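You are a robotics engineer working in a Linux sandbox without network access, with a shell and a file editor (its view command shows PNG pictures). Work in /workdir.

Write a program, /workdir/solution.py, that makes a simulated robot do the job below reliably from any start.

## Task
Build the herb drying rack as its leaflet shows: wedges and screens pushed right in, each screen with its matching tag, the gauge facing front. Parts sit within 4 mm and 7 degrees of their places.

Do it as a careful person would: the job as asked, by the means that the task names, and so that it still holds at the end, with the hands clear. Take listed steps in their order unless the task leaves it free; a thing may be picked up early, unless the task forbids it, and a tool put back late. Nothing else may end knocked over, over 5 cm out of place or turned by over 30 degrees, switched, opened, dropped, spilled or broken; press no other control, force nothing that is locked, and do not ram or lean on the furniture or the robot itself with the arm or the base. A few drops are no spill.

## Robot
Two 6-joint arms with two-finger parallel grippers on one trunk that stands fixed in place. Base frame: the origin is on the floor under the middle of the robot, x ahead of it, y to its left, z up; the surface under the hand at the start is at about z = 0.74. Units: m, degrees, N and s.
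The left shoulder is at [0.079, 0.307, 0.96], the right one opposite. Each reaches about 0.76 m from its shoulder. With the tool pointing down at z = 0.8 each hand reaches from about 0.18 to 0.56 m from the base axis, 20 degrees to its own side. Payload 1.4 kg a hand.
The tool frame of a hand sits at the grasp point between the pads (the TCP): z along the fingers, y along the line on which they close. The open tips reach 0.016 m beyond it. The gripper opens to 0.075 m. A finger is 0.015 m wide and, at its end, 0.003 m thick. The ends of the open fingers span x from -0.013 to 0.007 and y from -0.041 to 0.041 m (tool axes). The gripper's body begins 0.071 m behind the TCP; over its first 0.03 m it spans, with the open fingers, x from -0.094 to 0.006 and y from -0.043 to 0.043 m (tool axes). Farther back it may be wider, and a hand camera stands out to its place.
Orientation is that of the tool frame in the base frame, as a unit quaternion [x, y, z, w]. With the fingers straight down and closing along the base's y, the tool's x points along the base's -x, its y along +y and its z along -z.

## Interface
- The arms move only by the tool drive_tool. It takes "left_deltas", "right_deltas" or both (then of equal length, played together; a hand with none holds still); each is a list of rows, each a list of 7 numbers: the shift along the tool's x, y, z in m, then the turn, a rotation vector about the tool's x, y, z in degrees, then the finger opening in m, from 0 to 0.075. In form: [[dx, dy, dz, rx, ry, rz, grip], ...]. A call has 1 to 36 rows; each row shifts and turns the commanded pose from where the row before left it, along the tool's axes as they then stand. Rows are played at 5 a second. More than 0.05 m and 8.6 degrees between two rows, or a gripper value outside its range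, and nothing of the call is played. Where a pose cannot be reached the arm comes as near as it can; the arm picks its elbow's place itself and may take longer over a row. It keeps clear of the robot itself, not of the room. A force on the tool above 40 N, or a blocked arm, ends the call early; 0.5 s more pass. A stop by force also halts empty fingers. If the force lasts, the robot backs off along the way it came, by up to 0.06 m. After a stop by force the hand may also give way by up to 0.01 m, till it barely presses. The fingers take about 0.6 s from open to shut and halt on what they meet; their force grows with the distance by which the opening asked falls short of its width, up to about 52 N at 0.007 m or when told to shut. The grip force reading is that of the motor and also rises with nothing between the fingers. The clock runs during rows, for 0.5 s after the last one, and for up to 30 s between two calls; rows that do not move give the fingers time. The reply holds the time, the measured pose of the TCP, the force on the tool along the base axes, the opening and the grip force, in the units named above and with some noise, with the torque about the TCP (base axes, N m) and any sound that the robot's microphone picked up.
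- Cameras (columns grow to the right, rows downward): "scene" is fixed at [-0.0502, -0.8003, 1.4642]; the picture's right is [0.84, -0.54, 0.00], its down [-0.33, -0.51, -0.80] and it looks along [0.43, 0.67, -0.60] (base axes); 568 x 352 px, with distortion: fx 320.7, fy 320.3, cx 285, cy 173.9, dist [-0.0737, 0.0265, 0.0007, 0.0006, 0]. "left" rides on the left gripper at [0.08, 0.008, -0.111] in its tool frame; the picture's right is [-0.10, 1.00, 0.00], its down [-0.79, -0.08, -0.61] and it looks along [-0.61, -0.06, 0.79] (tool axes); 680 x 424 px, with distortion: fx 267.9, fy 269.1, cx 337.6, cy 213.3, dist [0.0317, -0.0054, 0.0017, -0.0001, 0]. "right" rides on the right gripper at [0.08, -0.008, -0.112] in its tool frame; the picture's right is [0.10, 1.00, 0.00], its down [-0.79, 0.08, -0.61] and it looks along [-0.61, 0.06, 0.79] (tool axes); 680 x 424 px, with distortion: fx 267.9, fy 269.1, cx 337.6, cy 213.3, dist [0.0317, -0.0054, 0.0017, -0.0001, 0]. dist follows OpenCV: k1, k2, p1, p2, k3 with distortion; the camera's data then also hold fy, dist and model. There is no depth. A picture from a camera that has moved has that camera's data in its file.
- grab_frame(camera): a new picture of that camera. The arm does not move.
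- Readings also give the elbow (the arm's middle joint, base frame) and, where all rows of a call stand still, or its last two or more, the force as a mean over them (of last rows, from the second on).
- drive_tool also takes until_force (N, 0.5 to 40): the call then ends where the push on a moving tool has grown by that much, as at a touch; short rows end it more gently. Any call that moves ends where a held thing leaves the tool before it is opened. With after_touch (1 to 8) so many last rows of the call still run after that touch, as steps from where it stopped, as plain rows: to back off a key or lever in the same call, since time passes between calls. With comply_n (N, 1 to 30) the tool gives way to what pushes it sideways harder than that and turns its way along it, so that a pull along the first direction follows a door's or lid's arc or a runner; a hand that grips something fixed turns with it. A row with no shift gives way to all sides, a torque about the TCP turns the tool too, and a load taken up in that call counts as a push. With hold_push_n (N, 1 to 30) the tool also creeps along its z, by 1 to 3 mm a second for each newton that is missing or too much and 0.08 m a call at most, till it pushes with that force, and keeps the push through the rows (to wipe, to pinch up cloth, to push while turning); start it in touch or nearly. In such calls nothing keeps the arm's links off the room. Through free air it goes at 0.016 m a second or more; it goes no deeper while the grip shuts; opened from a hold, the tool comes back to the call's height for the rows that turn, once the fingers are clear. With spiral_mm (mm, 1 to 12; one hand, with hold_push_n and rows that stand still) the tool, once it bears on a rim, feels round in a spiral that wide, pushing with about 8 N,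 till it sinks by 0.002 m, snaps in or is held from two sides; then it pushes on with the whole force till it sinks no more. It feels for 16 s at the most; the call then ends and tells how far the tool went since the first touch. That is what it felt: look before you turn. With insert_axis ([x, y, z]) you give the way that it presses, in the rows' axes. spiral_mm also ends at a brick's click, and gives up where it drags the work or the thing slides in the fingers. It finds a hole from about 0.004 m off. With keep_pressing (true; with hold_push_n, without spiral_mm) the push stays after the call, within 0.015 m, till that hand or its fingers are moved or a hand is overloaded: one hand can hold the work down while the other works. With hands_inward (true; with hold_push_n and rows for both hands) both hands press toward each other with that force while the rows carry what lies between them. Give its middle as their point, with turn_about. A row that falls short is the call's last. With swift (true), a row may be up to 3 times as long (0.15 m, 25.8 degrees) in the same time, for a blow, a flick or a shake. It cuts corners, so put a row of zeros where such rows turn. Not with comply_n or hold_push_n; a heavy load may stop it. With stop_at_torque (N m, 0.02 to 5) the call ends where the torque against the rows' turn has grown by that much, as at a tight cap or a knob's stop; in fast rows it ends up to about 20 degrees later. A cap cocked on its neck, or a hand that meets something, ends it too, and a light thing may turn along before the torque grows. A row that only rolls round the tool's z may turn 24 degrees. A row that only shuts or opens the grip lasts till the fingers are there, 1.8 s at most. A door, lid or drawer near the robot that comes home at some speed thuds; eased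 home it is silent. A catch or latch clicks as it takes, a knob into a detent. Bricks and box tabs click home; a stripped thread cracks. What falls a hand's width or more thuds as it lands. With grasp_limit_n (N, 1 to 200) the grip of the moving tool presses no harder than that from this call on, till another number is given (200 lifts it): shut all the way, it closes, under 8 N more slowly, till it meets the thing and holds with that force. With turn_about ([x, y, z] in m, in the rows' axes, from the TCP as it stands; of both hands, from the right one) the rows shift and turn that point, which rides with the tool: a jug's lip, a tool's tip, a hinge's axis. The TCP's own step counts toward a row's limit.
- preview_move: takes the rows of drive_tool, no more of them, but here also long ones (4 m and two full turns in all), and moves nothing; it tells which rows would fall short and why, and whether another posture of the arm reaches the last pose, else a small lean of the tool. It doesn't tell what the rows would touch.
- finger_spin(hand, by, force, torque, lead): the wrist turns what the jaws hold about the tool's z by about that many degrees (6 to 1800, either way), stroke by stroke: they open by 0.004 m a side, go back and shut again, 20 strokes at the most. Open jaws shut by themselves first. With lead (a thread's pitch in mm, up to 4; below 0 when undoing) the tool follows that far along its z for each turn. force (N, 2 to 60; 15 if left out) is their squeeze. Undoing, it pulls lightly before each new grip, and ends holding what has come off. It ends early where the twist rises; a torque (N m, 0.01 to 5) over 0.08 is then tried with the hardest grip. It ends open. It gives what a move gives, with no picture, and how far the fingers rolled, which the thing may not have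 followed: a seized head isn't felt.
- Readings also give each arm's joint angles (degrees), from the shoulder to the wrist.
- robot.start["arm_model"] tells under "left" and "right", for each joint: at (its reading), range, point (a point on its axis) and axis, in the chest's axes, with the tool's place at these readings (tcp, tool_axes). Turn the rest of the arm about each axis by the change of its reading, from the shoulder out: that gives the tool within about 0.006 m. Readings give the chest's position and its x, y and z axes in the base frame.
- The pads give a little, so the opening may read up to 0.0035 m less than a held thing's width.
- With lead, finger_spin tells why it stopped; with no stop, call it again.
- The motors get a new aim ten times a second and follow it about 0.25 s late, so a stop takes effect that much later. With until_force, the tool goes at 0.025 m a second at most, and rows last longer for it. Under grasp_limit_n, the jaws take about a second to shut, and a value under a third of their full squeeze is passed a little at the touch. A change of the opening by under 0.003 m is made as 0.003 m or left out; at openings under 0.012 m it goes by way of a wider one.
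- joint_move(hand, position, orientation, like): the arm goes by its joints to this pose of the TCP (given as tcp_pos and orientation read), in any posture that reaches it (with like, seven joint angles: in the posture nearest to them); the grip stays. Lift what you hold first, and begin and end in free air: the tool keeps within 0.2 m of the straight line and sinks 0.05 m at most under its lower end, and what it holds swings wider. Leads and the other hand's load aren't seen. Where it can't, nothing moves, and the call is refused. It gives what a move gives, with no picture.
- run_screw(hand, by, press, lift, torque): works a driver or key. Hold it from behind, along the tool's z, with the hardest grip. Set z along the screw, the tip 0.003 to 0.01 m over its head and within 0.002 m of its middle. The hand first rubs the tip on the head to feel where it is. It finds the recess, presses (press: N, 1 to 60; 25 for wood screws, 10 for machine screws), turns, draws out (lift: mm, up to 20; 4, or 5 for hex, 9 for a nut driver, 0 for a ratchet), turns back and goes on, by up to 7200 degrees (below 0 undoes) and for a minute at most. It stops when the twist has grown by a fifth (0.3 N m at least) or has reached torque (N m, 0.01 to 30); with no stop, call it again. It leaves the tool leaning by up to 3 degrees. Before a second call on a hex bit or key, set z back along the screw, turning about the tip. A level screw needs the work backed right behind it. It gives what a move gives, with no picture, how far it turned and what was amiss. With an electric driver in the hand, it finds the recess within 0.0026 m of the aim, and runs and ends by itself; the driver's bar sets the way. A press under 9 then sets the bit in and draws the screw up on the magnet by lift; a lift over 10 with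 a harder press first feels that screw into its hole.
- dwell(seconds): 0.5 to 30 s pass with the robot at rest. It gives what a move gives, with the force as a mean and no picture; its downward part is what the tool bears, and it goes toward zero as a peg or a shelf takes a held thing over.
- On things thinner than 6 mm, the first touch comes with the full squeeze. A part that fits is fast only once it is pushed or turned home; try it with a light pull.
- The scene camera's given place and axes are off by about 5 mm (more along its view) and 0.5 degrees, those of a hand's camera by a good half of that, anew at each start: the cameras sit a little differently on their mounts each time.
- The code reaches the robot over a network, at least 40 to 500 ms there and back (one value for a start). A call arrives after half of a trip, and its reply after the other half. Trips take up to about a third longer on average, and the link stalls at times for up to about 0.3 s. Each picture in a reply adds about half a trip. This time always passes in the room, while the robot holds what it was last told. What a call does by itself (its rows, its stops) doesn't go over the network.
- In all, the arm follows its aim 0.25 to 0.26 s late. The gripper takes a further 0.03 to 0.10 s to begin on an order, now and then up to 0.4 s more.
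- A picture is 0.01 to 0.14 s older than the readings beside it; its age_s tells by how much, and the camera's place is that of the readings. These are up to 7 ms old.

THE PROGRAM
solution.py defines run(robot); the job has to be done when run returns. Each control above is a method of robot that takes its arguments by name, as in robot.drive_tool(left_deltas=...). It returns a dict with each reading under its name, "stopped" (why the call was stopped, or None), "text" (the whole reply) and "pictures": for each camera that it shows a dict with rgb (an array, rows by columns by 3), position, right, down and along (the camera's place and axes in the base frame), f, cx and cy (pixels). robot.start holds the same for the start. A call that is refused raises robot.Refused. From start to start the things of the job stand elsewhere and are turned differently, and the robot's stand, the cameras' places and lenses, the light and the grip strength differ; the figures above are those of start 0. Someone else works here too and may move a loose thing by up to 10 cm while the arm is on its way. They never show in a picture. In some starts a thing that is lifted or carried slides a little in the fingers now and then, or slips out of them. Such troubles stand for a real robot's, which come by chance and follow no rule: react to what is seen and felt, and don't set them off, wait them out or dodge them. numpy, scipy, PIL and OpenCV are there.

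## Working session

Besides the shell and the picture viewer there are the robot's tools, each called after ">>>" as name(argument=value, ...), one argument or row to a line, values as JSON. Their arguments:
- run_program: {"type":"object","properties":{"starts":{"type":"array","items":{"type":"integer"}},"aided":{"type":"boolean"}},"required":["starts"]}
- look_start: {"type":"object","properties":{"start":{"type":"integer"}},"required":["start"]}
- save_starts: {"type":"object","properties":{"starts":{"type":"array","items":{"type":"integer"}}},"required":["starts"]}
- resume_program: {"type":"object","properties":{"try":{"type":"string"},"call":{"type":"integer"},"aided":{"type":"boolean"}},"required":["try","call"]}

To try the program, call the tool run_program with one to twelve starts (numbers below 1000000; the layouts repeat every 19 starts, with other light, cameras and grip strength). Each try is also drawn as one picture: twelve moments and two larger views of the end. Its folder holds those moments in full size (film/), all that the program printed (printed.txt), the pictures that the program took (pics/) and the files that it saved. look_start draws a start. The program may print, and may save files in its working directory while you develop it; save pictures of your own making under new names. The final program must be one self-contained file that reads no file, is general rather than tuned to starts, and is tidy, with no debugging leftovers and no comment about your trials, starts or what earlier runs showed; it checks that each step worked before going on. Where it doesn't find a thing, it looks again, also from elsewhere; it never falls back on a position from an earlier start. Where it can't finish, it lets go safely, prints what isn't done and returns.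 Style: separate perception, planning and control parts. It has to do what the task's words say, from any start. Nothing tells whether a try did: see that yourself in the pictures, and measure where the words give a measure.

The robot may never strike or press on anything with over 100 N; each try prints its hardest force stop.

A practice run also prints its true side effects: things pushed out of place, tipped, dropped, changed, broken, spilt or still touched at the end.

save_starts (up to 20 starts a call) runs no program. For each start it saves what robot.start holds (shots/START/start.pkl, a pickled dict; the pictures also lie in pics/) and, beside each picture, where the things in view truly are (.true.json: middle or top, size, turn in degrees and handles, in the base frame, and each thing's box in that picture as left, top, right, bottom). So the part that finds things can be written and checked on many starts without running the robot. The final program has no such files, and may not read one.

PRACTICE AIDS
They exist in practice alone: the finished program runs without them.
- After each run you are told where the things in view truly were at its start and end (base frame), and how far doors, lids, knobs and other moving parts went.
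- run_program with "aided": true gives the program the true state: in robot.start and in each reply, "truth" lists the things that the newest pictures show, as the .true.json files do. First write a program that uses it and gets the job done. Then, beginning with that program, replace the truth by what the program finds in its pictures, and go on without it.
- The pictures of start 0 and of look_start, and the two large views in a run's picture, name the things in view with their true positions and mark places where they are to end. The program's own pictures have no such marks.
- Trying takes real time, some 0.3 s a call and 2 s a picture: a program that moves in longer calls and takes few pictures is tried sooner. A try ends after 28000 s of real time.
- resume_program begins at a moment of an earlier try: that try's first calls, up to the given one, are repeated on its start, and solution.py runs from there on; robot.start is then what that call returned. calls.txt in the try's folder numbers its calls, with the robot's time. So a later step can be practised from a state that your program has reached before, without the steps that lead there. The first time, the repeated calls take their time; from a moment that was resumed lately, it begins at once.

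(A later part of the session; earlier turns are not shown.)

```bash
cd /workdir; cat src/74_handle.py src/78_build.py
```

```text
# ==================================================================================================
# Task: taking, carrying and fitting parts
# ==================================================================================================

FINGERTIPS = np.array([[0, 0, 10]]) * MM
NUDGED = spread((1.2, 1.2, 0.2), (0.2, 0.2, 1.5))
SET_DOWN = spread((2.5, 2.5, 0.2), (0.2, 0.2, 2))
SHAKEN = spread(0.2, 0.15)
SEEKING_FORCE, SEATING_FORCE = 0.8, 3.0     # newtons
SQUEEZES = (5, 8, 11, 15, 19, 24, 30, 38, NO_FORCE_LIMIT)
ENTERED = 3 * MM                            # a part that is this far past the mouth has found its way in
AT_THE_END = 1.5 * MM
OFF_COURSE = 4.5 * MM


def grip_spread(part):
    return LIGHT_GRIP if part.shape.small else FRESH_GRIP


class Handler:
    """Moves single parts."""

    def __init__(self, scout):
        self.scout, self.rig, self.world = scout, scout.rig, scout.world

    def reach(self, part, transfer):
        """Brings the open fingers round a part."""
        arm, rig, opening = transfer.arm, self.rig, transfer.grip.width + SPARE_OPENING
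        postures, in_part = arm.joints_for(transfer.source.tool_poses(transfer.grip)), invert(part.pose) @ transfer.source.pose
        rig.set_fingers(arm, min(rig.orders[arm].opening, opening))
        rig.travel(arm, postures[0], postures)
        rig.set_fingers(arm, opening)
        self.world.estimate.loosen(part, SHAKEN if part.parent else NUDGED, make_pose(part.centre))
        if not self.scout.sees(arm, part) and part.parent is None:
            self.world.lose(part)
            raise Setback(f"the {part.name} isn't where it was")
        tool = part.pose @ in_part @ transfer.grip.tool
        rig.settle(arm, tool @ make_pose(-0.8 * transfer.grip.approach * Z), FINGERTIPS, 1.8 * MM, tool[:3, 2])
        rig.settle(arm, tool, FINGERTIPS, 1 * MM)

    def grasp(self, part, transfer):
        arm, grip = transfer.arm, transfer.grip
        self.reach(part, transfer)
        self.rig.shut_fingers(arm)
        if not self.holds(arm, grip):
            raise Setback(f"the fingers did not close on the {part.name}")
        error = pose_twist(invert(arm.pose @ PAD) @ part.pose @ grip.tool @ PAD) * (1, 0, 1, 0, 1, 0)
        self.world.estimate.reset(part, arm, PAD @ twist_pose(error) @ invert(grip.tool @ PAD), grip_spread(part), arm.pose @ PAD)
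        part.grip = grip

    def take(self, part, transfer):
        self.grasp(part, transfer)
        self.rig.settle(transfer.arm, shifted(transfer.arm.pose, transfer.source.out), FINGERTIPS, 4 * MM)
        self.check_grip(part)

    @staticmethod
    def holds(arm, grip):
        return max(grip.width - 4 * MM, grip.width / 3) < arm.opening < grip.width + 2 * MM

    def check_grip(self, part):
        """Measures how a part sits in the fingers, in which it may have slid; returns whether that was plain to see."""
        if not self.holds(part.parent, part.grip):
            raise Setback(f"the {part.name} is no longer in the hand")
        self.world.estimate.loosen(part, 0.5 * grip_spread(part), part.parent.pose @ PAD)
        return any(self.scout.sees(part.parent, part, TELLING_EXTENT) for _ in range(2))

    def check_way(self, part, station):
        if not workable(self.world, part, station):
            raise Setback(f"the {part.name} has shifted in the fingers")

    def carry(self, part, station):
        """Brings a held part to the free end of a station; returns the postures to be taken there."""
        self.check_way(part, station)
        postures = part.parent.joints_for(station.tool_poses(present_grip(part)[0]))
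        self.rig.travel(part.parent, postures[-1], postures)
        return postures

    def observe(self, course, postures):
        """Has both hands' cameras look at a part's tips and at what they go into."""
        world, part, eyes = self.world, course.part, []
        seen = self.check_grip(part)
        other, tips = world.other_arm(part.parent), transform(part.pose, course.tips)
        for holder in course.holders:
            world.estimate.loosen(holder, SHAKEN, holder.pose)
        world.touch_rack()
        while len(eyes) < 3:
            world.doubt_grip(part, seen and len(eyes) <= part.shape.small)
            question = np.vstack([point_rows(tips) @ world.estimate.relative_jacobian(part, holder) for holder in course.holders])
            worth = measuring_worth(world, {part, *course.holders, world.base}, question)
            self.scout.take_view({other: Space(world, other, other_joints=postures)}, tips.mean(0), (0.13, 0.22), worth, shunned=eyes)
            if self.scout.sees(other, part):
                return
            eyes.append(other.camera.pose[:3, 3])
        if not seen:
            raise Setback(f"the {part.name} isn't seen in the hand")

    def remaining(self, course):
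        """How far a part still has to go; where it may have moved its seat, that takes a look."""
        if course.yielding:
            self.world.touch_rack()
            self.scout.look(self.world.other_arm(course.part.parent))
            if course.astray() > OFF_COURSE and course.part.seat is None:
                self.back_out(course)
                raise Setback(f"the {course.part.name} has missed its seat")
        return course.remaining()

    def seek(self, course, aside):
        """Tries to get a part's tips into the mouth of its seat, aiming a little aside."""
        arm, rig, push = course.part.parent, self.rig, course.push(SEEKING_FORCE)
        aside = aside - (aside @ course.way) * course.way
        for distance, tolerance in ((HOVER, 2 * MM), (2.5 * MM, 0.8 * MM)):
            rig.settle(arm, shifted(course.tool(course.mouth + distance), aside), course.held_tips(), tolerance, course.way)
        for radius in (0, 2.5 * MM, 5 * MM):
            inside = shifted(course.tool(course.mouth - ENTERED), aside + course.give() * course.way)
            if radius:
                rig.stir(arm, inside, push, radius)
            else:
                rig.glide(arm, inside, push, step=1.5 * MM, rows=6)
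            if self.remaining(course) < course.mouth - ENTERED:
                return True
        return False

    def back_out(self, course):
        """Draws a part straight back to where it is clear of its seat."""
        arm, distance = course.part.parent, course.remaining()
        out = (course.pose(course.mouth + HOVER) - course.pose(distance))[:3, 3]
        self.rig.settle(arm, shifted(arm.pose, out), course.held_tips(), 3 * MM)

    def enter(self, course, postures):
        part = course.part
        for doubt in np.array([0, 0.5, 1]) * MM:
            self.observe(course, postures)
            self.check_way(part, course.station)
            if self.seek(course, self.world.rng.normal(0, doubt, 3)):
                return
            self.back_out(course)
        raise Setback(f"the {part.name} does not go in")

    def advance(self, course):
        """Takes a part that has entered as near to the end of its course as it will go."""
        arm, rig, force = course.part.parent, self.rig, SEEKING_FORCE
        while force < SEATING_FORCE + 3 and course.remaining() > AT_THE_END:
            before, push = course.remaining(), course.push(min(force, SEATING_FORCE))
            distance = max(before - 25 * MM, 0.0)
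            rig.glide(arm, course.tool(distance), push, step=3 * MM, rows=3)
            if self.remaining(course) > distance + max(AT_THE_END, (before - distance) / 2):
                force += 1
                rig.stir(arm, course.tool(max(course.remaining() - 5 * MM, 0.0)), push, 3 * MM)
        if not course.short:
            rig.glide(arm, course.tool(0.0), course.push(SEATING_FORCE), rows=4)

    def withdraw(self, arm, opening, distance):
        self.rig.set_fingers(arm, opening)
        self.rig.glide(arm, arm.pose @ make_pose(-distance * Z))
        self.world.touch_rack()

    def leave_in_seat(self, course):
        part, arm, short = course.part, course.part.parent, course.short + course.remaining()
        self.rig.relax(arm)
        assume_seated(self.world, part, course.seat, max(short, 0.0), 1 * MM)
        self.withdraw(arm, arm.opening + SPARE_OPENING, part.grip.approach)
        self.scout.look(arm)

    def insert(self, part, station):
        postures = self.carry(part, station)
        course = Course(self.world, part, station)
        self.enter(course, postures)
        self.advance(course)
        if course.remaining() > course.mouth / 3:
            self.back_out(course)
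            raise Setback(f"the {part.name} is stuck on its way in")
        self.leave_in_seat(course)

    def set_down(self, part, station):
        arm, rig = part.parent, self.rig
        self.carry(part, station)
        self.check_grip(part)
        corners = transform(part.value, part.shape.corners)
        rig.settle(arm, shifted(station.pose, 3 * MM * Z) @ invert(part.value), corners, 1 * MM)
        rig.glide(arm, station.pose @ invert(part.value), (corners.mean(0), -SEEKING_FORCE * Z), rows=4)
        rig.relax(arm)
        self.world.estimate.reset(part, None, shifted(station.pose, (part.pose - station.pose)[:3, 3] * (1, 1, 0)), SET_DOWN)
        self.withdraw(arm, arm.opening + SPARE_OPENING, part.grip.approach)
        if not self.scout.sees(arm, part):
            self.world.lose(part)

    def hand_over(self, part, onward):
        giver, approach = part.parent, part.grip.approach
        self.carry(part, onward.source)
        self.check_grip(part)
        self.grasp(part, replace(onward, source=replace(onward.source, pose=part.pose)))
        self.rig.relax(giver)
        self.withdraw(giver, giver.opening + SPARE_OPENING, approach)
        self.check_grip(part)

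    def move(self, part, transfer):
        """Makes a transfer, and those after it, till the part is let go."""
        if not part.held:
            self.take(part, transfer)
        while transfer.target.in_air:
            transfer = transfer.onward
            self.hand_over(part, transfer)
        (self.insert if transfer.target.seat else self.set_down)(part, transfer.target)

    def push_home(self, part, transfer):
        self.grasp(part, transfer)
        self.scout.look(transfer.arm)
        course = Course(self.world, part, transfer.target)
        self.rig.glide(transfer.arm, course.tool(max(course.remaining(), 0.0)), rows=3)
        self.advance(course)
        self.leave_in_seat(course)

    def squeeze_home(self, part, transfer):
        """Closes the fingers on a wedge's head and the tenon that it goes through, and keeps the rack
        upright by them.  The force rises slowly, as a sudden one tips the wedge and jams it."""
        arm, rig = transfer.arm, self.rig
        self.reach(part, transfer)
        for force in SQUEEZES:
            rig.shut_fingers(arm, force)
            short = max(arm.opening - WEDGED_WIDTH, 0.0)
            assume_seated(self.world, part, part.seat, short, 1 * MM + short / 4)
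            upright = transfer.target.pose @ make_pose(-short / 2 * part.kind.way) @ transfer.grip.tool
            rig.glide(arm, upright, (FINGERTIPS[0], -SEEKING_FORCE * Z))
        rig.shut_fingers(arm, SQUEEZES[1])
        rig.settle(arm, upright, FINGERTIPS, 1 * MM)
        rig.relax(arm)
        self.withdraw(arm, transfer.grip.width, transfer.grip.approach)


# ==================================================================================================
# Task: the steps of the leaflet
# ==================================================================================================

MOST_MOVES = 30             # for one step, counting looks and moves that fail
MOST_ROUNDS = 4
MOST_VAIN_SEARCHES = 5
NEAR_ENOUGH, STRAIGHT_ENOUGH = 2.5 * MM, 5.2 * DEG
LENIENCIES = (1, 1.15, 1.3)     # for a part that has not yet, once, or more often been put right


class Builder:
    """Goes through the steps, checks each, and deals with setbacks."""

    def __init__(self, rig):
        self.rig, self.world, self.scout = rig, rig.world, Scout(rig)
        self.handler = Handler(self.scout)
        self.attempts, self.troubled = 0, False

    def found_in_seat(self, part, seat):
        world, last_pose, lost_at, part.seat = self.world, part.pose, part.lost_at, seat
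        short = misfit(world, part)[0]
        assume_seated(world, part, seat, short * (part.kind.slides and 0 < short < part.kind.depth), 5 * MM)
        part.known = True
        if not self.scout.inspect(part, 3):
            world.estimate.reset(part, None, last_pose, LYING_ASKEW)
            world.lose(part)
            part.lost_at = lost_at
        return part.known

    def locate(self, part, seat):
        """Finds a part that has gone missing.  If that was at its seat, or if it isn't elsewhere, it may be in its seat."""
        home = place_of(seat_pose(self.world, seat), part.shape.centre)
        at_seat = part.lost_at is not None and (seat.vain_searches or length(part.lost_at - home) < part.kind.depth + 2 * HOVER)
        if not (at_seat and self.found_in_seat(part, seat)) and not self.scout.search(part):
            seat.vain_searches += 1
            raise Setback(f"the {part.name} was not found")

    def choose(self, seat):
        """The part to use for a seat and its next transfer, or None for the transfer."""
        loose = [part for part in self.world.parts if part.kind is seat.kind and part.seat is None]
        plans = [(part, plan_transfer(self.world, part, seat)) for part in loose]
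        return min(plans, key=lambda plan: plan[1].cost if plan[1] else np.inf)

    def attempt(self, seat, action, part, transfer):
        if transfer is None:
            if part.parent is None:
                self.world.lose(part)
            raise Setback(f"no way was found to handle the {part.name}")
        self.attempts += 1
        try:
            action(part, transfer)
        except Setback:
            seat.failed_grips += (transfer.grip,)
            for holder in seat.holders:
                holder.done = False
            raise

    def fault(self, part):
        """How badly a part is taken to sit, as a share of what is allowed.  Once the frames are joined,
        their leaning is judged, and put right, at the wedges."""
        short, distance, angle = misfit(self.world, part)
        if part.kind.clamp:
            distance = max(distance, length(sway_at(self.world, part.seat)))
        elif self.world.held_by(part):
            distance = abs(short)
        return max(distance / NEAR_ENOUGH, angle / STRAIGHT_ENOUGH) / LENIENCIES[min(part.seat.corrections, 2)]

    def sits_right(self, part):
        """Looks at a part in its seat with an open mind about how far it is in, and from a second side if it seems a little off."""
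        world = self.world
        world.doubt_seating(part, 2 * MM)
        if not self.scout.inspect(part):
            world.lose(part)
            raise Setback(f"the {part.name} isn't seen in its seat")
        if 1 <= self.fault(part) < 2:
            self.scout.inspect(part, 1, [arm.camera.pose[:3, 3] for arm in world.arms])
        return self.fault(part) < 1

    def put_right(self, part):
        askew = misfit(self.world, part)[2] >= STRAIGHT_ENOUGH * LENIENCIES[1]
        transfer = plan_push(self.world, part) if askew or not part.kind.clamp else None
        if transfer is None and part.kind.clamp:
            self.attempt(part.seat, self.handler.squeeze_home, part, plan_squeeze(self.world, part))
        else:
            self.attempt(part.seat, self.handler.push_home, part, transfer)
        part.seat.corrections += 1

    def set_aside(self, part):
        station = plan_setting_aside(self.world, part)
        if station is None:
            raise Setback(f"there is no place for the {part.name}")
        self.handler.set_down(part, station)

    def go_on_with(self, part):
        """Makes a new attempt with a part that is still in the hand, if what is to hold it is still in place."""
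        seat = next(seat for seat in self.world.seats if seat.kind is part.kind and seat.part is None)
        if all(holder.part for holder in seat.holders):
            for holder in seat.holders:
                holder.done = self.sits_right(holder.part)
            self.attempt(seat, self.handler.move, part, plan_transfer(self.world, part, seat))
        else:
            self.set_aside(part)

    def next_move(self):
        """Does whatever comes next for a part that is held, or else for the first step that isn't done."""
        seat = next(seat for seat in self.world.seats if not seat.done)
        part, missing = seat.part, [part for part in self.world.parts if part.kind is seat.kind and not part.known]
        held = [part for part in self.world.parts if part.held]
        if held:
            self.go_on_with(held[0])
        elif part is None and missing:
            self.locate(missing[0], seat)
        elif part is None:
            self.attempt(seat, self.handler.move, *self.choose(seat))
        elif self.sits_right(part):
            seat.done = True
            for holder in seat.holders:
                holder.done = not holder.kind.slides or self.fault(holder.part) < 1
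        else:
            self.put_right(part)

    def recover(self):
        """After a setback, finds out what the hands still hold, and opens those that hold nothing to go on with."""
        world, rig = self.world, self.rig
        rig.pause()
        for arm in world.arms:
            part = world.load_of(arm)
            if part is not None and part.seat is not None:
                assume_seated(world, part, part.seat, max(misfit(world, part)[0], 0.0), 2 * MM)
            elif part is not None and not self.handler.holds(arm, part.grip):
                world.lose(part)
            if world.load_of(arm) is None and rig.orders[arm].opening == 0:
                rig.relax(arm)
                rig.set_fingers(arm, arm.opening + SPARE_OPENING + 2 * MM)
        for arm in world.arms:
            if world.load_of(arm) is None:
                rig.park(arm)

    def persist(self, action, finished, most_moves=MOST_MOVES):
        """Repeats an action, whatever its setbacks, till something is finished; returns whether it is."""
        for _ in range(most_moves):
            if finished():
                break
            try:
                if self.troubled:
                    self.recover()
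                action()
                self.troubled = False
            except Setback as setback:
                print(f"Setback: {setback}")
                self.troubled = True
        return finished()

    def go_through_steps(self):
        """Sees to the steps in their order, going back to any that comes into doubt; returns whether all are done."""
        seats = self.world.seats
        for seat in seats:
            seat.done = False
        for steps in (seats[:count + 1] for count in range(len(seats))):
            self.persist(self.next_move, lambda: all(seat.done for seat in steps)
                         or any(seat.vain_searches >= MOST_VAIN_SEARCHES for seat in steps))
            if not all(seat.done for seat in steps):
                return False
        return True

    def build(self):
        """Builds the rack, and then goes over it till a whole round finds nothing to put right."""
        if self.persist(self.scout.survey, lambda: not self.world.searching, 4):
            for _ in range(MOST_ROUNDS):
                attempts = self.attempts
                if not self.go_through_steps() or self.attempts == attempts:
                    break

    def clear_hand(self, arm):
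        part = self.world.load_of(arm)
        if part is not None:
            self.set_aside(part)
        self.rig.park(arm)

    def clear_hands(self):
        """Puts down what is still held, and raises the hands away from the work."""
        waiting = list(self.world.arms)

        def clear_next():
            waiting.reverse()
            self.clear_hand(waiting[-1])
            waiting.pop()

        return self.persist(clear_next, lambda: not waiting, 8)


def run(robot):
    builder = Builder(Rig(robot, World(robot.start)))
    builder.build()
    undone = [seat.name for seat in builder.world.seats if not seat.done] + ["clearing the hands"] * (not builder.clear_hands())
    print("Not done, or not seen to be right: " + ", ".join(undone) if undone else "The rack is built.")
```

```bash
cd /workdir; grep -nE " c(16[0-9]|17[0-9]|22[0-9]|23[0-7]) " runs/038_start11/log.txt | grep -v "truth c" | cut -c1-200 | head -90; sed -n 225,240p runs/038_start11/calls.txt | cut -c1-250
```

```text
177:   67 c161     settle err [-0.7  0.1 -0.6] trim [ 0.1 -0.3 -0.1 -0.   0.2  0.3] f [-7.4, 1.6, -1.6] 
178:   70 c162   pic 43 right OK 0.39 worb -0.11/0.9/540 topb 1.35/0.9/947 wedw -0.04/-0.3/392 nets -0.62/-0.0/465 gaug -0.28/-0.4/477
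179:   70 c162       in hand moved [ 9.3  1.  -6.9  0.6 -0.5 -0.4]
180:   70 c162       ERR top b [-5.8 -9.5  6.7] tilt 1/0
181:   70 c162  set_down top bar
182:   70 c162   park left
183:   71 c166     travel err [-1.2 -2.3 -0.1] trim [0. 0. 0. 0. 0. 0.] f [-0.6, -1.4, -1.2] 
184:   72 c167   pic 44 right OK 0.86 worb -0.62/0.8/208 topb 1.35/0.3/953
185:   72 c167       ERR top b [ 1.3 -3.9 -1.2] tilt 1/1
186:   72 c176     settle FAILED err [-2.6 -2.  20.6] trim [ 0.1  1.6  0.3 -2.1 -0.2  0.3] f [-3.3, -4.8, 18.5] 
187:   72 c177   !! Setback the right hand doesn't get to its place
188:   72 c177  recover 
189:   72 c178   park left
190:   72 c179  sits_right side frame
269:   99 c221   pic 59 left OK 0.72 sidf 0.77/0.3/3098
270:   99 c221   -> True
271:   99 c221  SEATED left frame off (-0.8 0.5 0.0|-0.5 -0.3 -0.3) nominal (-0.8 0.5 0.0|-0.5 -0.3 -0.3)
272:  100 c221  plan top bar r48 c2.89 (-103.9 4.5 40.2|-68.8 -3.1 2.5) > (-75.2 -43.7 182.6|-86.3 -4.7 0.6) short 0
273:  100 c221  hand_over top bar
274:  101 c222     travel err [-2.  -0.3 -3.3] trim [0. 0. 0. 0. 0. 0.] f [0.8, 0.8, -1.5] 
275:  101 c223   pic 60 right OK 0.66 topb 1.04/0.5/945
276:  101 c223       in hand moved [-0.5 -0.   0.4 -0.  -1.1  0.5]
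277:  102 c226   pic 61 left OK 0.78 topb 1.02/0.5/361
278:  102 c228     settle err [-0.3 -0.8 -0.7] trim [-0.3 -0.2 -0.2  0.2  0.5  0.1] f [0.1, 0.2, -1.5] 
279:  102 c232     settle err [ 0.4 -0.6  0.1] trim [-0.2  0.4 -0.3 -0.3  0.4  0.2] f [-0.3, -0.1, -0.2] 
280:  102 c233     width 47.3 force 60
281:  103 c237   pic 62 left OK 0.81 topb 1.04/0.7/415
282:  103 c237  insert top bar
283:  105 c237   path left 3s NONE
284:  105 c237  ld, part, seat))
312:  105 c237  board (459.2 -70.0 751.7|3.7 -0.0 0.0)
328:  105 c237  MEM 438
329:  105 c237  {'plan_path': (63, 12), 'picture': (63, 3), 'fuse': (62, 37), 'find_board': (1, 2), 'ranked_views': (48, 14), 'scan': (1, 6), 'lying_places': (22, 11), 'examine': (8, 22), 'find': (8, 
225 562.3 s drive_tool
226 562.4 s grab_frame
227 564.0 s drive_tool
228 564.8 s drive_tool
229 567.0 s drive_tool
230 567.8 s drive_tool
231 568.6 s drive_tool
232 569.4 s drive_tool
233 571.2 s drive_tool
234 572.4 s drive_tool
235 573.6 s drive_tool
236 575.4 s drive_tool
237 575.5 s grab_frame
```

```bash
cd /workdir; grep -nE "wedge  " runs/038_start11/log.txt | cut -c1-200 | head; grep -n "wed[a-z] " runs/038_start11/log.txt | cut -c1-220 | head -30; ls runs/038_start11 | head -40
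```

```text
65:   37 c50     wedge             True (-103.2 -5.5 0.0|-40.0 0.2 0.0) truth c50 d=[ 7.8  4.9 -0.7] yaw 144 (est -126) tilt 0
66:   37 c50     wedge             True (4.0 -431.9 -5.0|1.7 0.0 90.0) truth c50 d=[ 9.3  4.4 -0.6] yaw -176 (est -85) tilt 90
317:  105 c237    wedge             True (-103.1 -5.1 -0.1|-40.7 0.2 -0.0) truth c237 d=[ 6.9  2.2 -0.4] yaw 146 (est -127) tilt 3
318:  105 c237    wedge             True (5.1 -431.5 -5.1|1.0 0.0 90.1) truth c237 d=[10.3  3.9 -0.3] yaw -176 (est -85) tilt 90
172:   67 c154   pic 42 right OK 0.18 worb -0.23/0.7/552 topb 0.40/0.8/1073 wedw -0.26/0.0/260 nets -0.71/0.2/543 gaug -0.37/0.0/498
178:   70 c162   pic 43 right OK 0.39 worb -0.11/0.9/540 topb 1.35/0.9/947 wedw -0.04/-0.3/392 nets -0.62/-0.0/465 gaug -0.28/-0.4/477
bad_043.pkl
calls.txt
ck_00_c50.pkl
ck_01_c103.pkl
ck_02_c151.pkl
ck_path105_c237.pkl
film
film.png
log.txt
o_001.jpg
o_002.jpg
o_003.jpg
o_004.jpg
o_005.jpg
o_006.jpg
o_007.jpg
o_008.jpg
o_009.jpg
o_010.jpg
o_011.jpg
o_012.jpg
o_013.jpg
o_014.jpg
o_015.jpg
o_016.jpg
o_017.jpg
o_018.jpg
o_019.jpg
o_020.jpg
o_021.jpg
o_022.jpg
o_023.jpg
o_024.jpg
o_025.jpg
o_026.jpg
o_027.jpg
o_028.jpg
o_029.jpg
o_030.jpg
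o_031.jpg
```

```bash
cd /workdir; cat src/52_grips.py
```

```text
# ==================================================================================================
# Planning: grips, and the way of a part to its seat
# ==================================================================================================

SPARE_OPENING = 10 * MM     # by how much the fingers are wider than a part when they pass it
APPROACH = 24 * MM          # the straight last stretch of a hand's way to a grip
LIFT = 26 * MM
HOVER = 7 * MM              # how far from the mouth of its seat a part is brought
PAD_POINTS = np.array([(x, 0, z) for z in range(-8, 16, 2) for x in range(6, min(z, 15) - 19, -2)]) * MM
LEAST_ROOM, GOOD_ROOM = 2.5 * DEG, 12 * DEG
LEAST_GAP, GOOD_GAP = 0.7 * MM, 6 * MM
FAILURE_COST, REGRIP_COST, HANDOVER_COST, CLASH_COST = 0.5, 1.0, 1.6, 100.0
MISTRUST = 0.04
HANDS_APART = 20 * MM
FIRM_HOLD, WEAK_HOLD = 12, 2        # pad points on a part
NO_POSTURES = np.zeros((0, 6))


@dataclass
class Grips:
    """One grip or many: the tool's pose in the part's axes, the width held, the length of the straight
    approach, a cost, and the index of the arm."""
    tool: np.ndarray
    width: np.ndarray
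    approach: np.ndarray
    cost: np.ndarray
    arm: np.ndarray

    def __len__(self):
        return len(self.cost)

    def __getitem__(self, chosen):
        return Grips(*(values[chosen] for values in vars(self).values()))

    @staticmethod
    def joined(groups):
        return Grips(*map(np.concatenate, zip(*(vars(group).values() for group in groups))))


def pad_cover(shape, tool, width):
    """How many pad points of the finger with fewer lie on a shape."""
    return min((box_distance(transform(tool, PAD_POINTS + side * (width / 2 - 1.5 * MM) * Y), shape.boxes).min(1) < 0).sum()
               for side in (1, -1))


def pinch_grips(shape, pinch):
    """The grips on a pair of faces in which the hand is clear of the rest of the shape."""
    width, spots, solids = pinch.width * MM, np.array(pinch.spots, float), Solids([(np.eye(4), shape.boxes)])
    facing = np.array([make_pose(rotation=aligning(Y, side * pinch.normal)) for side in (1, -1)])
    turned = facing[:, None] @ turn(Y, np.arange(0, 360, 5) * DEG)
    tools = (make_pose(spots[:, :3] * MM)[:, None, None, None] @ turned[:, :, None] @ make_pose(-PAD_SPOTS)).reshape(-1, 4, 4)
    count = len(tools)
    grips = Grips(tools, np.full(count, width), np.full(count, APPROACH), np.repeat(spots[:, 3], count // len(spots)), np.zeros(count, int))

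    def clear(opening, back, gap):
        points, radii = hand_spheres(opening)
        tools = grips.tool @ make_pose(np.multiply.outer(back, -Z))
        return np.concatenate([solids.clearance(transform(batch, points), radii, 2 * gap) > gap for batch in batches(tools)])

    for spare, back in ((4 * MM, 0), (SPARE_OPENING, 0), (SPARE_OPENING, APPROACH)):
        grips = grips[clear(width + spare, back, 1 * MM)]
    for _ in range(5):
        grips.approach += 15 * MM * ~clear(0.0, grips.approach, 7 * MM)
    covers = np.array([pad_cover(shape, tool, width) for tool in grips.tool])
    grips.cost += FIRM_HOLD / np.maximum(covers, 1) + grips.approach
    return grips[covers >= (WEAK_HOLD + 2 if pinch.by_tips else FIRM_HOLD)]


def present_grip(part):
    """A held part's grip as it has turned out, and how many pad points it has on the part."""
    grip = part.grip
    in_plane = pose_twist(invert(grip.tool @ PAD) @ invert(part.value) @ PAD) * (1, 0, 1, 0, 1, 0)
    cover = pad_cover(part.shape, grip.tool @ PAD @ twist_pose(in_plane) @ invert(PAD), grip.width)
    return replace(grip, tool=invert(part.value), cost=FIRM_HOLD / max(cover, 1)), cover


@cache
def kind_grips(kind):
    """All grips on a kind of part, for each of the arms."""
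    grips = Grips.joined([pinch_grips(kind.shape, pinch) for pinch in kind.pinches])
    return Grips.joined([grips, replace(grips, arm=grips.arm + 1)])


@dataclass(eq=False)
class Station:
    """A pose in which a part is taken or let go, the shift from there to free air, and the level of
    the ground.  At a seat, `short` is how far the part then still has to be pushed, and `attitude` how
    it is turned from the seat's axes; in the air, it goes from hand to hand."""
    pose: np.ndarray
    out: np.ndarray
    cost: float = 0.0
    floor: float = TABLE_LEVEL
    seat: Seat = None
    short: float = 0.0
    attitude: np.ndarray = None
    in_air: bool = False

    def tool_poses(self, grips):
        """For each grip, the tool's poses from the approach with open fingers to free air with the part."""
        there, back = self.pose @ grips.tool, np.multiply.outer(grips.approach, -Z)
        return np.stack([there @ make_pose(back), there @ make_pose(back / 2), there,
                         shifted(there, self.out / 3), shifted(there, self.out)], -3)


@dataclass
class Transfer:
    """One move of a part in one grip; `cost` counts the onward moves to its seat as well."""
    arm: Arm
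    grip: Grips
    source: Station
    target: Station
    cost: float
    onward: object = None


def seat_pose(world, seat):
    """Where a seat is, going by the parts that hold it."""
    if not seat.holders:
        return world.base.pose @ seat.nominal
    poses = [holder.part.pose @ invert(holder.nominal) @ seat.nominal for holder in seat.holders]
    if len(poses) == 1:
        return poses[0]
    right, left = (place_of(pose, side * FRAME_OFFSET * MM * Y) for pose, side in zip(poses, (-1, 1)))
    rotation = blend(*poses, [0.5])[0, :3, :3]
    return make_pose((left + right) / 2, aligning(rotation[:, 1], unit(left - right)) @ rotation)


def sway_at(world, seat):
    """How far the leaning of the rack has shifted a seat."""
    return (seat_pose(world, seat) - world.base.pose @ seat.nominal)[:3, 3]


def misfit(world, part):
    """How far a part sticks out of its seat, and by what distance and angle it is off in all."""
    home, centre = seat_pose(world, part.seat), make_pose(part.shape.centre)
    return (place_of(home, part.shape.centre) - part.centre) @ home[:3, :3] @ part.kind.way, *gap_between(home @ centre, part.pose @ centre)


def assume_seated(world, part, seat, short, doubt):
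    """Takes a part to be in a seat, and to stick out of it by about some distance."""
    part.seat, seat.part, holder, way = seat, part, world.holders_of(seat)[0], part.kind.way
    play = spread(0.6 + np.abs(way) * doubt / MM, 1 + doubt / MM if part.shape.small else 0.35)
    world.estimate.reset(part, holder, invert(holder.pose) @ seat_pose(world, seat) @ make_pose(-short * way), play)


def seat_stations(world, seat):
    kind, pose = seat.kind, seat_pose(world, seat)
    return [Station(pose @ make_pose(kind.offset(short)) @ turn(Y, lean) @ symmetry,
                    pose[:3, :3] @ (kind.offset(kind.depth + HOVER) - kind.offset(short)),
                    0.4 * (short > 0) + 0.4 * (lean != 0), seat=seat, short=short, attitude=turn(Y, lean) @ symmetry)
            for short in kind.shortfalls for lean in kind.leans for symmetry in kind.symmetries]


def resting_stations(world, part, count=260):
    """Free places on the board, and ways to lie there, for a part that has to be gripped anew."""
    shape, ground, rng, tries = part.shape, Ground(world, part), world.rng, 20 * count
    ways = [(pose, steady) for pose, steady in shape.rests if pose[2, 2] > 0.99 or not part.kind.level]
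    picks = rng.integers(len(ways), size=tries)
    rests, steadiness = (np.array(column)[picks] for column in zip(*ways))
    places = rng.uniform(-1, 1, (tries, 3)) * (world.board.shape.bounds[0, 3:] - 20 * MM) * (1, 1, 0)
    poses = make_pose(places) @ turn(Z, rng.uniform(-np.pi, np.pi, tries)) @ rests
    outline = shape.probes + (25 if shape.small else 8) * MM * unit(shape.probes - shape.centre)
    footing = shape.mass_centre + 0.6 * (shape.corners - shape.mass_centre) + 10 * MM * unit(shape.corners - shape.mass_centre)
    free = (ground.under(transform(poses, outline)).max(1) < 1 * MM) & (ground.under(transform(poses, footing)).min(1) > -1 * MM)
    return [Station(pose, LIFT * Z, REGRIP_COST + (8 * DEG / steady) ** 2, 0.0)
            for pose, steady in zip(poses[free][:count], steadiness[free])]


def handover_stations(world, part, solids, count=200):
    """Poses in free air, between the arms, for a part to change hands in."""
    rng, shape = world.rng, part.shape
    turns = turn(Z, rng.uniform(-np.pi, np.pi, 3 * count))
    if not (part.kind.level and part.pose[2, 2] > 0.7):
        turns = turns @ turn(X, np.arccos(rng.uniform(-1, 1, 3 * count))) @ turns[::-1]
    places = rng.uniform((0.3, -0.12, 0.88), (0.5, 0.12, 1.1), (3 * count, 3))
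    poses = world.robot.pose @ make_pose(places) @ turns @ make_pose(-shape.centre)
    free = solids.clearance(transform(poses, shape.probes), np.zeros(len(shape.probes))) > 0.9 * AMPLE
    return [Station(pose, 0 * Z, HANDOVER_COST, in_air=True) for pose in poses[free][:count]]


def shortfall_cost(value, least, good):
    return np.where(value > least, 0.6 * np.clip((good - value) / (good - least), 0, 1) ** 2, np.inf)


def reach_costs(world, station, grips):
    """How awkward each grip is at a station, going by the joints, the ground and the robot's stand alone."""
    costs = np.full(len(grips), np.inf)
    heights = station.pose[2] @ grips.tool
    lowest = (heights[:, :3] @ HAND_OUTLINE.T).min(1) + heights[:, 3] - np.abs(heights[:, 1]) * grips.width / 2
    cameras = transform(invert(world.robot.pose) @ station.pose, place_of(grips.tool, CAMERA_SPHERE[:3]))
    free = (lowest > station.floor + LEAST_GAP) & (box_distance(cameras, STAND).min(1) > CAMERA_SPHERE[3])
    for index, arm in enumerate(world.arms):
        chosen = (grips.arm == index) & free
        joints = solve_joints(invert(arm.parent.pose) @ station.tool_poses(grips[chosen])[:, ::2])
        costs[chosen] = shortfall_cost(joint_room(joints - arm.errors(arm.joints)).min(1), LEAST_ROOM, GOOD_ROOM)
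    return costs


def gap_costs(spaces, station, grips):
    """How tight each grip is at a station; `spaces` has each arm's room without the part."""
    costs = np.zeros(len(grips))
    for index, width in set(zip(grips.arm, grips.width)):
        chosen, space = (grips.arm == index) & (grips.width == width), spaces[index]
        joints = space.arm.joints_for(station.tool_poses(grips[chosen]))
        gaps = np.hstack([space.clearance(rows.reshape(-1, 6), opening, limit=GOOD_GAP).reshape(len(rows), -1)
                          for rows, opening in ((joints[:, :3], width + SPARE_OPENING), (joints[:, 3:], width))])
        costs[chosen] = shortfall_cost(gaps.min(1), LEAST_GAP, GOOD_GAP)
    return costs


def workable(world, part, station):
    """Whether a held part can be brought to a station as it sits in the fingers."""
    arm, (grip, cover) = part.parent, present_grip(part)
    joints, space = arm.joints_for(station.tool_poses(grip)), Space(world, arm, {part: None}, NO_POSTURES)
    gap = min(space.clearance(joints[:3], grip.width + SPARE_OPENING / 2).min(), space.clearance(joints[3:], grip.width).min())
    return gap > -1 * MM and joint_room(joints).min() > 0 and (cover >= WEAK_HOLD or station.seat is None)


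def hand_clashes(grips):
    """For each pair of grips, a prohibitive cost unless two hands can have them at once."""
    centres, radii = transform(grips.tool, HAND_LUMPS[:, :3]), HAND_LUMPS[:, 3]
    gaps = np.array([sphere_gaps(centres, radii, own, radii) for own in centres])
    return CLASH_COST * ((gaps < HANDS_APART) | (grips.arm[:, None] == grips.arm))


class Chains:
    """The ways of moving a part from the first of some stations to one at a seat, with changes of grip
    at the others.  costs has a row for each station and a column for each grip; clearances are added to
    it only as far as they come to matter, and each check at a station makes its unchecked grips seem dearer."""

    def __init__(self, world, part, stations, grips):
        self.world, self.stations, self.grips = world, stations, grips
        self.spaces = [Space(world, arm, {part: None}, NO_POSTURES) for arm in world.arms]
        self.costs = np.array([reach_costs(world, station, grips) for station in stations])
        self.checked, self.mistrust, self.clashes = np.zeros(self.costs.shape, bool), defaultdict(float), None

    def check(self, station, columns):
        fresh = columns[np.isfinite(self.costs[station, columns]) & ~self.checked[station, columns]]
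        self.costs[station, fresh] += gap_costs(self.spaces, self.stations[station], self.grips[fresh]) - self.mistrust[station]
        self.checked[station, fresh] = True
        self.costs[station, ~self.checked[station]] += MISTRUST
        self.mistrust[station] += MISTRUST

    def widen(self, stations):
        """Adds stations for changing grip, and keeps only a varied choice of the grips."""
        rng = self.world.rng
        chosen = set(rng.choice(len(self.grips), 250))
        for station, costs in enumerate(self.costs):
            some = np.argsort(costs + self.grips.cost + rng.exponential(2, len(costs)))[:400 // len(self.costs) + 250]
            self.check(station, some)
            chosen.update(some[np.isfinite(costs[some])][:120])
        chosen = sorted(chosen)
        self.grips, self.stations = self.grips[chosen], self.stations + stations
        self.costs = np.vstack([self.costs[:, chosen], *(reach_costs(self.world, station, self.grips) for station in stations)])
        self.checked, self.clashes = np.pad(self.checked[:, chosen], ((0, len(stations)), (0, 0))), hand_clashes(self.grips)

    def _changes(self, arrived):
        """From the costs of arriving at each station with each grip: for each grip, the least cost of
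        going on with it, and the station and the former grip for that."""
        columns = np.arange(len(self.grips))
        former, totals = np.zeros(arrived.shape, int), np.full(arrived.shape, np.inf)
        for row, station in enumerate(self.stations):
            givers = np.flatnonzero(arrived[row] < CLASH_COST)
            if row and station.seat is None and len(givers):
                options = arrived[row, givers, None] + (self.clashes[givers] if station.in_air else 0)
                former[row], totals[row] = givers[options.argmin(0)], options.min(0) + self.costs[row]
        rows = totals.argmin(0)
        return totals[rows, columns] + self.grips.cost, (rows, former[rows, columns])

    def _cheapest(self, most_moves):
        """The cheapest moves, each as the indices of its two stations and its grip, and their cost."""
        extra, ends = np.array([[s.cost] for s in self.stations]), np.array([[s.seat is not None] for s in self.stations])
        holding, layers, chain, cost = self.costs[0] + self.grips.cost, [], [], CLASH_COST
        while True:
            arrived = holding + self.costs + extra
            target, grip = np.unravel_index(np.where(ends, arrived, np.inf).argmin(), arrived.shape)
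            if ends[target] and arrived[target, grip] < cost:
                chain, cost = [], arrived[target, grip]
                for sources, former in reversed(layers):
                    chain.insert(0, (sources[grip], target, grip))
                    target, grip = sources[grip], former[grip]
                chain.insert(0, (0, target, grip))
            if len(layers) + 1 == most_moves:
                return chain, cost
            holding, layer = self._changes(arrived)
            layers.append(layer)

    def _arms_clash(self, station, pair):
        spheres = []
        for grip in (self.grips[column] for column in pair):
            arm = self.world.arms[grip.arm]
            centres, radii = coarse_spheres(arm, arm.joints_for(station.tool_poses(grip)[:3]), grip.width + SPARE_OPENING)
            spheres += [centres.reshape(-1, 3), radii.ravel()]
        return sphere_gaps(*spheres) < HANDS_APART

    def _confirm(self, chain):
        """Checks what is still unchecked of a chain and of some like it; returns whether nothing was."""
        confirmed = True
        for source, target, grip in chain:
            pair = [source, target]
            for station in pair if not self.checked[pair, grip].all() else ():
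                totals = np.where(self.checked[pair].all(0), np.inf, self.costs[pair].sum(0) + self.grips.cost)
                self.check(station, np.union1d(np.argsort(totals)[:24], grip))
                confirmed = False
        for (_, station, giver), (_, _, taker) in zip(chain, chain[1:]):
            if self.stations[station].in_air and self._arms_clash(self.stations[station], (giver, taker)):
                self.clashes[giver, taker], confirmed = CLASH_COST, False
                self.costs[station] += 0.02
        return confirmed

    def best(self, most_moves, worst=CLASH_COST):
        """The first transfer of the best chain, or None if there is none below some cost."""
        for _ in range(150):
            chain, cost = self._cheapest(most_moves)
            if cost >= worst:
                break
            if self._confirm(chain):
                transfer = None
                for source, target, column in reversed(chain):
                    grip = self.grips[column]
                    transfer = Transfer(self.world.arms[grip.arm], grip, self.stations[source], self.stations[target], cost, transfer)
                return transfer
        return None


def shunning(grips, failed):
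    """The grips, with those made dearer that are like some that have failed."""
    likeness = sum((gap_between(grip.tool, grips.tool)[1] < 12 * DEG) & (grips.arm == grip.arm) for grip in failed)
    return replace(grips, cost=grips.cost + FAILURE_COST * likeness ** 2)


def plan_transfer(world, part, seat):
    """The next move of a part, held or not, on its best way to a seat, or None."""
    grips = kind_grips(part.kind)
    if part.held:
        grips = Grips.joined([replace(present_grip(part)[0], cost=np.float64(0))[None], grips])
    chains = Chains(world, part, [Station(part.pose, LIFT * Z), *seat_stations(world, seat)], shunning(grips, seat.failed_grips))
    if part.held:
        shunned, chains.grips.cost[0] = chains.grips.cost[0], 0.0
        chains.costs[0], chains.checked[:, 0] = np.inf, True
        chains.costs[:, 0] = [0.0] + [shunned if workable(world, part, station) else np.inf for station in chains.stations[1:]]
    direct = chains.best(1)
    if direct is not None and direct.cost < REGRIP_COST + 0.7:
        return direct
    chains.widen(resting_stations(world, part) + handover_stations(world, part, chains.spaces[0].solids))
    return chains.best(3, direct.cost if direct else CLASH_COST) or direct


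def plan_in_seat(world, part, kind, start, end, short=0.0):
    stations = [Station(start, 0 * Z), Station(end, (start - end)[:3, 3], seat=part.seat, short=short, attitude=np.eye(4))]
    return Chains(world, part, stations, shunning(kind_grips(kind), part.seat.failed_grips)).best(1)


def plan_push(world, part):
    """How a part that sits badly is set straight and, unless that takes a squeeze, pushed home; or None."""
    short = max(misfit(world, part)[0], 0.0) if part.kind.clamp else 0.0
    return plan_in_seat(world, part, part.kind, part.pose, seat_pose(world, part.seat) @ make_pose(-short * part.kind.way), short)


def plan_squeeze(world, part):
    """How a part is squeezed home, so that the rack ends upright; or None."""
    start = seat_pose(world, part.seat) @ make_pose(-misfit(world, part)[0] / 2 * part.kind.way)
    return plan_in_seat(world, part, part.kind.clamp, start, world.base.pose @ part.seat.nominal)


def plan_setting_aside(world, part):
    """A station at which a held part can be let go: a resting place, or else one as low as may be."""
    resting = sorted(resting_stations(world, part), key=lambda station: station.cost)
    raised = (replace(station, pose=shifted(station.pose, height * Z)) for height in np.arange(0, 60, 15) * MM for station in resting)
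    return next((station for station in raised if workable(world, part, station)), None)


class Course:
    """The straight way of a held part to a station at its seat, by the estimate as it stands.
    Distances are counted back from the station."""

    def __init__(self, world, part, station):
        self.world, self.part, self.station, self.seat, kind = world, part, station, station.seat, part.kind
        self.holders = world.holders_of(self.seat)
        self.short, self.mouth = station.short, kind.depth - station.short
        self.tips = np.array(kind.tips) * MM

    @property
    def way(self):
        return seat_pose(self.world, self.seat)[:3, :3] @ self.part.kind.way

    def pose(self, distance):
        return seat_pose(self.world, self.seat) @ make_pose(self.part.kind.offset(distance + self.short)) @ self.station.attitude

    def tool(self, distance):
        return self.pose(distance) @ invert(self.part.value)

    @property
    def sideways(self):
        return abs(self.way[1]) > 0.7

    @property
    def yielding(self):
        """Whether the seat is easily moved by what goes into it."""
        return self.sideways or any(holder.kind.slides for holder in self.seat.holders)

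    def give(self):
        """How far the seat may still sway away from a push."""
        return max(LARGEST_SWAY - sway_at(self.world, self.seat) @ self.way, 0.0) * self.sideways

    def held_tips(self):
        return transform(self.part.value, self.tips)

    def push(self, force):
        return self.held_tips().mean(0), force * self.way

    def remaining(self):
        """How far the hindmost tip still has to go."""
        return ((transform(self.pose(0), self.tips) - transform(self.part.pose, self.tips)) @ self.way).max()

    def astray(self):
        """How far the tips are beside their way."""
        return length((transform(self.pose(self.remaining()), self.tips) - transform(self.part.pose, self.tips)).mean(0))
```

```bash
cd /workdir; grep -n "probes" src/*.py; grep -n "class Ground" -A28 src/*.py | cut -d- -f3- ; sed -n '/^class Shape/,/^def /p' src/20_shapes.py
```

```text
src/20_shapes.py:165:    def probes(self):
src/44_world.py:353:            return picture.lens.pixels(transform(invert(picture.arm.camera.value) @ value, part.shape.probes))
src/46_find.py:81:    rests, supports = np.array([pose for pose, _ in ways]), shape.probes[:90]
src/50_space.py:46:        fingers = np.vstack([fingers, transform(load.value, load.shape.probes[::4])])
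src/50_space.py:175:    load = None if part is None else transform(part.value, part.shape.probes)
src/52_grips.py:162:    outline = shape.probes + (25 if shape.small else 8) * MM * unit(shape.probes - shape.centre)
src/52_grips.py:177:    free = solids.clearance(transform(poses, shape.probes), np.zeros(len(shape.probes))) > 0.9 * AMPLE
src/46_find.py:13:class Ground:
    """The heights of all that a loose part could lie on, as far as it begins below a ceiling."""
    CELL = 2 * MM

    def __init__(self, world, part, ceiling=0.0):
        self.origin = WORK_AREA[0] - 0.15
        self.heights = np.full(((WORK_AREA[1] + 0.15 - self.origin) / self.CELL).astype(int), TABLE_LEVEL, np.float32)
        solids = [transform(body.pose, box_corners(box)) for body in world.bodies for box in body.shape.boxes
                  if body.known and body is not part and not body.held]
        for corners in sorted(solids, key=lambda corners: corners[:, 2].max()):
            if corners[:, 2].min() < max(ceiling, 30 * MM):
                outline = np.rint((corners[:, :2] - self.origin) / self.CELL).astype(np.int32)[:, ::-1]
                cv2.fillConvexPoly(self.heights, cv2.convexHull(outline), float(corners[:, 2].max()))
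        self.heights = cv2.erode(self.heights, np.ones((3, 3)))

    def under(self, points):
        cells = np.clip(np.rint((points[..., :2] - self.origin) / self.CELL).astype(int), 0, np.array(self.heights.shape) - 1)
        return self.heights[cells[..., 0], cells[..., 1]]

    def dropped(self, points, poses):
        """The poses, raised or lowered till one of some points on them touches."""
        points = applied(poses[:, :3], np.pad(points, ((0, 0), (0, 1)), constant_values=1))
        return shifted(poses, (self.under(points) - points[..., 2]).max(-1)[..., None] * Z)


def area_grid(spacing):
    return np.stack(np.meshgrid(*(np.arange(low, high, spacing) for low, high in WORK_AREA.T)), -1).reshape(-1, 2)


class Shape:
    """A union of boxes.  Round things have boxes for their bulk, but edges and faces of their own."""

    def __init__(self, blocks, spacing=2.5, bulk=(), round_edges=(), round_faces=()):
        self.drawn = np.array([box for box, _ in blocks])
        self.paints = [paint for _, paint in blocks]
        self.boxes = np.array([box for box, _ in [*blocks, *bulk]])
        self.bounds = np.concatenate([self.boxes[:, :3].min(0), self.boxes[:, 3:].max(0)])[None]
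        self.centre = (self.bounds[0, :3] + self.bounds[0, 3:]) / 2
        self.radius = length(self.bounds[0, 3:] - self.centre)
        self.small = self.radius < 50 * MM
        self.spacing = spacing * MM
        self.round_edges, self.round_faces = round_edges, round_faces

    @cached_property
    def corners(self):
        boxes = self.drawn if self.round_edges else self.boxes
        points = np.vstack([box_corners(boxes), *(edges.points for edges in self.round_edges)])
        return points[ConvexHull(points).vertices]

    @cached_property
    def mass_centre(self):
        volumes = np.prod(self.boxes[:, 3:] - self.boxes[:, :3], axis=1)
        return volumes @ (self.boxes[:, :3] + self.boxes[:, 3:]) / 2 / volumes.sum()

    @cached_property
    def rests(self):
        """The ways in which the shape can lie: its pose on the plane z = 0 with its weight over the
        origin, and the angle by which it can lean before it tips."""
        result = []
        for plane in np.unique(ConvexHull(self.corners).equations.round(4), axis=0):
            pose = make_pose(rotation=aligning(unit(plane[:3]), -Z)) @ make_pose(-self.mass_centre)
            points = transform(pose, self.corners)
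            height = -points[:, 2].min()
            footing = ConvexHull(points[points[:, 2] < 0.1 * MM - height, :2], qhull_options="QJ")
            steadiness = np.arctan2(-footing.equations[:, 2].max(), height)
            if steadiness > 4 * DEG and all(gap_between(pose, other)[1] > 3 * DEG for other, _ in result):
                result.append((shifted(pose, height * Z), steadiness))
        return result

    def _paint_at(self, points):
        """A number for the paint of the box round each point; 0 in free air."""
        inside = box_distance(points, self.drawn) < 0
        numbers = np.array([self.paints.index(paint) + 1 for paint in self.paints])
        return np.where(inside.any(1), numbers[inside.argmax(1)], 0)

    @cached_property
    def edges(self):
        """Samples of the creases, outlines and paint borders."""
        lines, seen = {}, set()
        groups = []
        for box, axis, first, second in itertools.product(self.drawn, range(3), (0, 3), (0, 3)):
            u, v = (axis + 1) % 3, (axis + 2) % 3
            start = box[:3].copy()
            start[u], start[v] = box[u + first], box[v + second]
            end = start.copy()
            end[axis] = box[axis + 3]
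            label = lines.setdefault((axis, round(start[u], 5), round(start[v], 5)), len(lines))
            line = line_samples(start, end, np.zeros(3), label, self.spacing)
            quadrants = np.array([a * np.eye(3)[u] + b * np.eye(3)[v] for a in (1, -1) for b in (1, -1)])
            paints = np.array([self._paint_at(line.points + 0.1 * MM * q) for q in quadrants]).T
            filled = (paints > 0).sum(1)
            border = (filled == 2) & (paints.max(1) != np.where(paints > 0, paints, 99).min(1))
            line.outward = np.sign((paints == 0) @ quadrants)
            keys = [(label, int(place // self.spacing)) for place in line.points[:, axis]]
            keep = ((filled % 2 == 1) | border) & np.array([key not in seen for key in keys])
            seen.update(itertools.compress(keys, keep))
            groups.append(line[keep])
        return Samples.joined([*groups, *self.round_edges])

    @cached_property
    def faces(self):
        """Samples of the free faces."""
        groups = []
        for (box, paint), axis, side in itertools.product(zip(self.drawn, self.paints), range(3), (0, 3)):
            counts = np.maximum(1, np.round((box[3:] - box[:3]) / (1.5 * self.spacing))).astype(int)
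            ticks = [box[a] + (np.arange(n) + 0.5) / n * (box[a + 3] - box[a]) for a, n in enumerate(counts)]
            ticks[axis] = [box[axis + side]]
            points = np.array(list(itertools.product(*ticks)))
            normals = np.tile(np.eye(3)[axis] * (1 if side else -1), (len(points), 1))
            face = Samples(points, normals, normals, np.full(len(points), paint or "", dtype="U16"))
            groups.append(face[box_distance(face.lifted(), self.boxes).min(1) > 0])
        return Samples.joined([*groups, *self.round_faces])

    @cached_property
    def probes(self):
        """Points that stand for the shape when it is carried past others."""
        return np.vstack([self.corners[::1 + len(self.corners) // 50], self.edges.thinned(140).points])

    @cached_property
    def sketch(self):
        """A few edge and face samples, each with a table of the directions that it is seen from."""
        result = []
        for samples in (self.edges.thinned(300), self.faces[self.faces.labels != ""].thinned(160)):
            seen = [~boxes_hide(self.centre + 2 * direction, samples.lifted(), self.boxes)
                    for direction in VIEW_DIRECTIONS]
            result.append((samples, np.array(seen)))
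        return result


BOARD_THICKNESS = 12
BASE_TOP = 26                   # heights over the board
BAR_UNDERSIDE = BASE_TOP + 178
BAR_TOP = BAR_UNDERSIDE + 16
FIRST_RUNNER = BASE_TOP + 22
RUNNER_PITCH = 38
FRAME_OFFSET = 72
SWAY_PIVOT = 16 * MM            # the frames are loose in the base, and can lean sideways about this height
LARGEST_SWAY = 11 * MM          # at the top
WEDGED_WIDTH = 21 * MM          # over a tenon and the head of a wedge that is right in
BASE_PLACE = shift_mm(75, 0, 0)
HERBS = ("nettle", "calendula", "lavender", "chamomile")       # from the bottom up


def board_shape():
```

```bash
cd /workdir; for s in 3 4 5 7 8 9 13; do echo "== $s"; ./lb 038_start$s | grep -E "!!|FAILED" | cut -c1-160; tail -1 runs/038_start$s/calls.txt; done
```

```text
== 3
721 1836.9 s drive_tool
== 4
c239 !! Setback no way was found to handle the wedge
c250 !! Setback no way was found to handle the wedge
c261 !! Setback no way was found to handle the wedge
c272 !! Setback no way was found to handle the wedge
c412 !!  nettle screen isn't where it was
c594 !!  calendula tag has missed its seat
c633 settle FAILED err [ 7.3 -5.8 1.6] rem 19.8/12 side [-0.4 -4.2 0. -0.5 -4.2 -0.1]
c634 !!  left hand doesn't get to its place
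882 1980.3 s drive_tool
== 5
728 1583.1 s drive_tool
== 7
c775 !!  gauge is stuck on its way in
c807 settle FAILED err [-1.8 -2.4 18.3] rem 37.9/13 side [-0.1 -4.6 0. 0.1 -4.6 -0.3]
c808 !!  left hand doesn't get to its place
c877 !!  gauge does not go in
1007 2311.8 s drive_tool
== 8
c427 !!  left arm was stopped: stopped in row 7 (left hand): the held thing left the tool; the commanded pose is now the measured one
c500 !!  calendula screen was not found
c540 !!  fingers did not close on the calendula screen
c605 !!  calendula screen has shifted in the fingers
c611 !! Setback no way was found to handle the calendula screen
968 2438.0 s drive_tool
== 9
c82 !!  side frame isn't where it was
c143 !!  side frame does not go in
c576 !!  calendula tag has missed its seat
c590 !!  calendula tag isn't seen in the hand
c653 !!  calendula tag isn't seen in its seat
907 2033.3 s drive_tool
== 13
823 2017.3 s drive_tool
```

```bash
cd /workdir; ./lb 038_start4 225 345 | cut -c1-200 | head -60; ./lb 038_start4 560 660 | cut -c1-200 | head -60
```

```text
c239 SEATED right wedge off (-1.9 0.4 0.6|0.7 2.4 -0.2)
c239 ==== STEP left wedge
c239 plan wedge None
c239 !! Setback no way was found to handle the wedge
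c242 search wedge
c250 plan wedge None
c250 !! Setback no way was found to handle the wedge
c253 search wedge
c261 plan wedge None
c261 !! Setback no way was found to handle the wedge
c264 search wedge
c272 plan wedge None
c272 !! Setback no way was found to handle the wedge
c275 search wedge
c283 plan wedge r24 c5.07 (131 -459 8|8 -25 -0) > (-135 87 20|-10 -25 -0)
c306 plan wedge l13 c2.79 (-132 72 20|-100 30 -0) > (-135 50 24|-59 -60 -0)
c337 plan wedge r13 c0.82 (-126 35 25|122 -55 -0) > (69 41 245|-0 -55 0) short 19
c564 SEATED calendula screen off (-0.5 -0.5 0.1|-0.1 -0.1 -0.0)
c564 ==== STEP calendula tag
c564 plan calendula tag l4 c0.92 (-115 397 36|-90 -0 -0) > (7 44 122|-90 -0 5)
c593 ERR calen [11.8 -0.8 -4. ] tilt 0/8
c594 !!  calendula tag has missed its seat
c598 SEATED calendula screen off (-2.6 0.0 -0.3|0.1 -0.2 -0.0)
c598 plan calendula tag l4 c0.50 (6 47 140|-89 0 4) > (8 46 122|-90 0 0)
c624 ERR calen [ 2.1 -0.2 -5.9] tilt 0/12
c633 settle FAILED err [ 7.3 -5.8 1.6] rem 19.8/12 side [-0.4 -4.2 0. -0.5 -4.2 -0.1]
c634 !!  left hand doesn't get to its place
c638 SEATED calendula screen off (-1.9 1.3 0.0|0.0 0.1 -0.0)
c638 plan calendula tag l4 c2.40 (9 42 144|-90 -0 0) > (6 45 124|-90 -0 5)
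c650 stir err [-0.5 0.2 -2.9] rem 6.3/12 side [-0.5 0.6 -0. -0.6 0.6 -0. ]
c660 SEATED calendula tag off (0.8 0.3 0.9|-0.1 -1.1 1.3)
```

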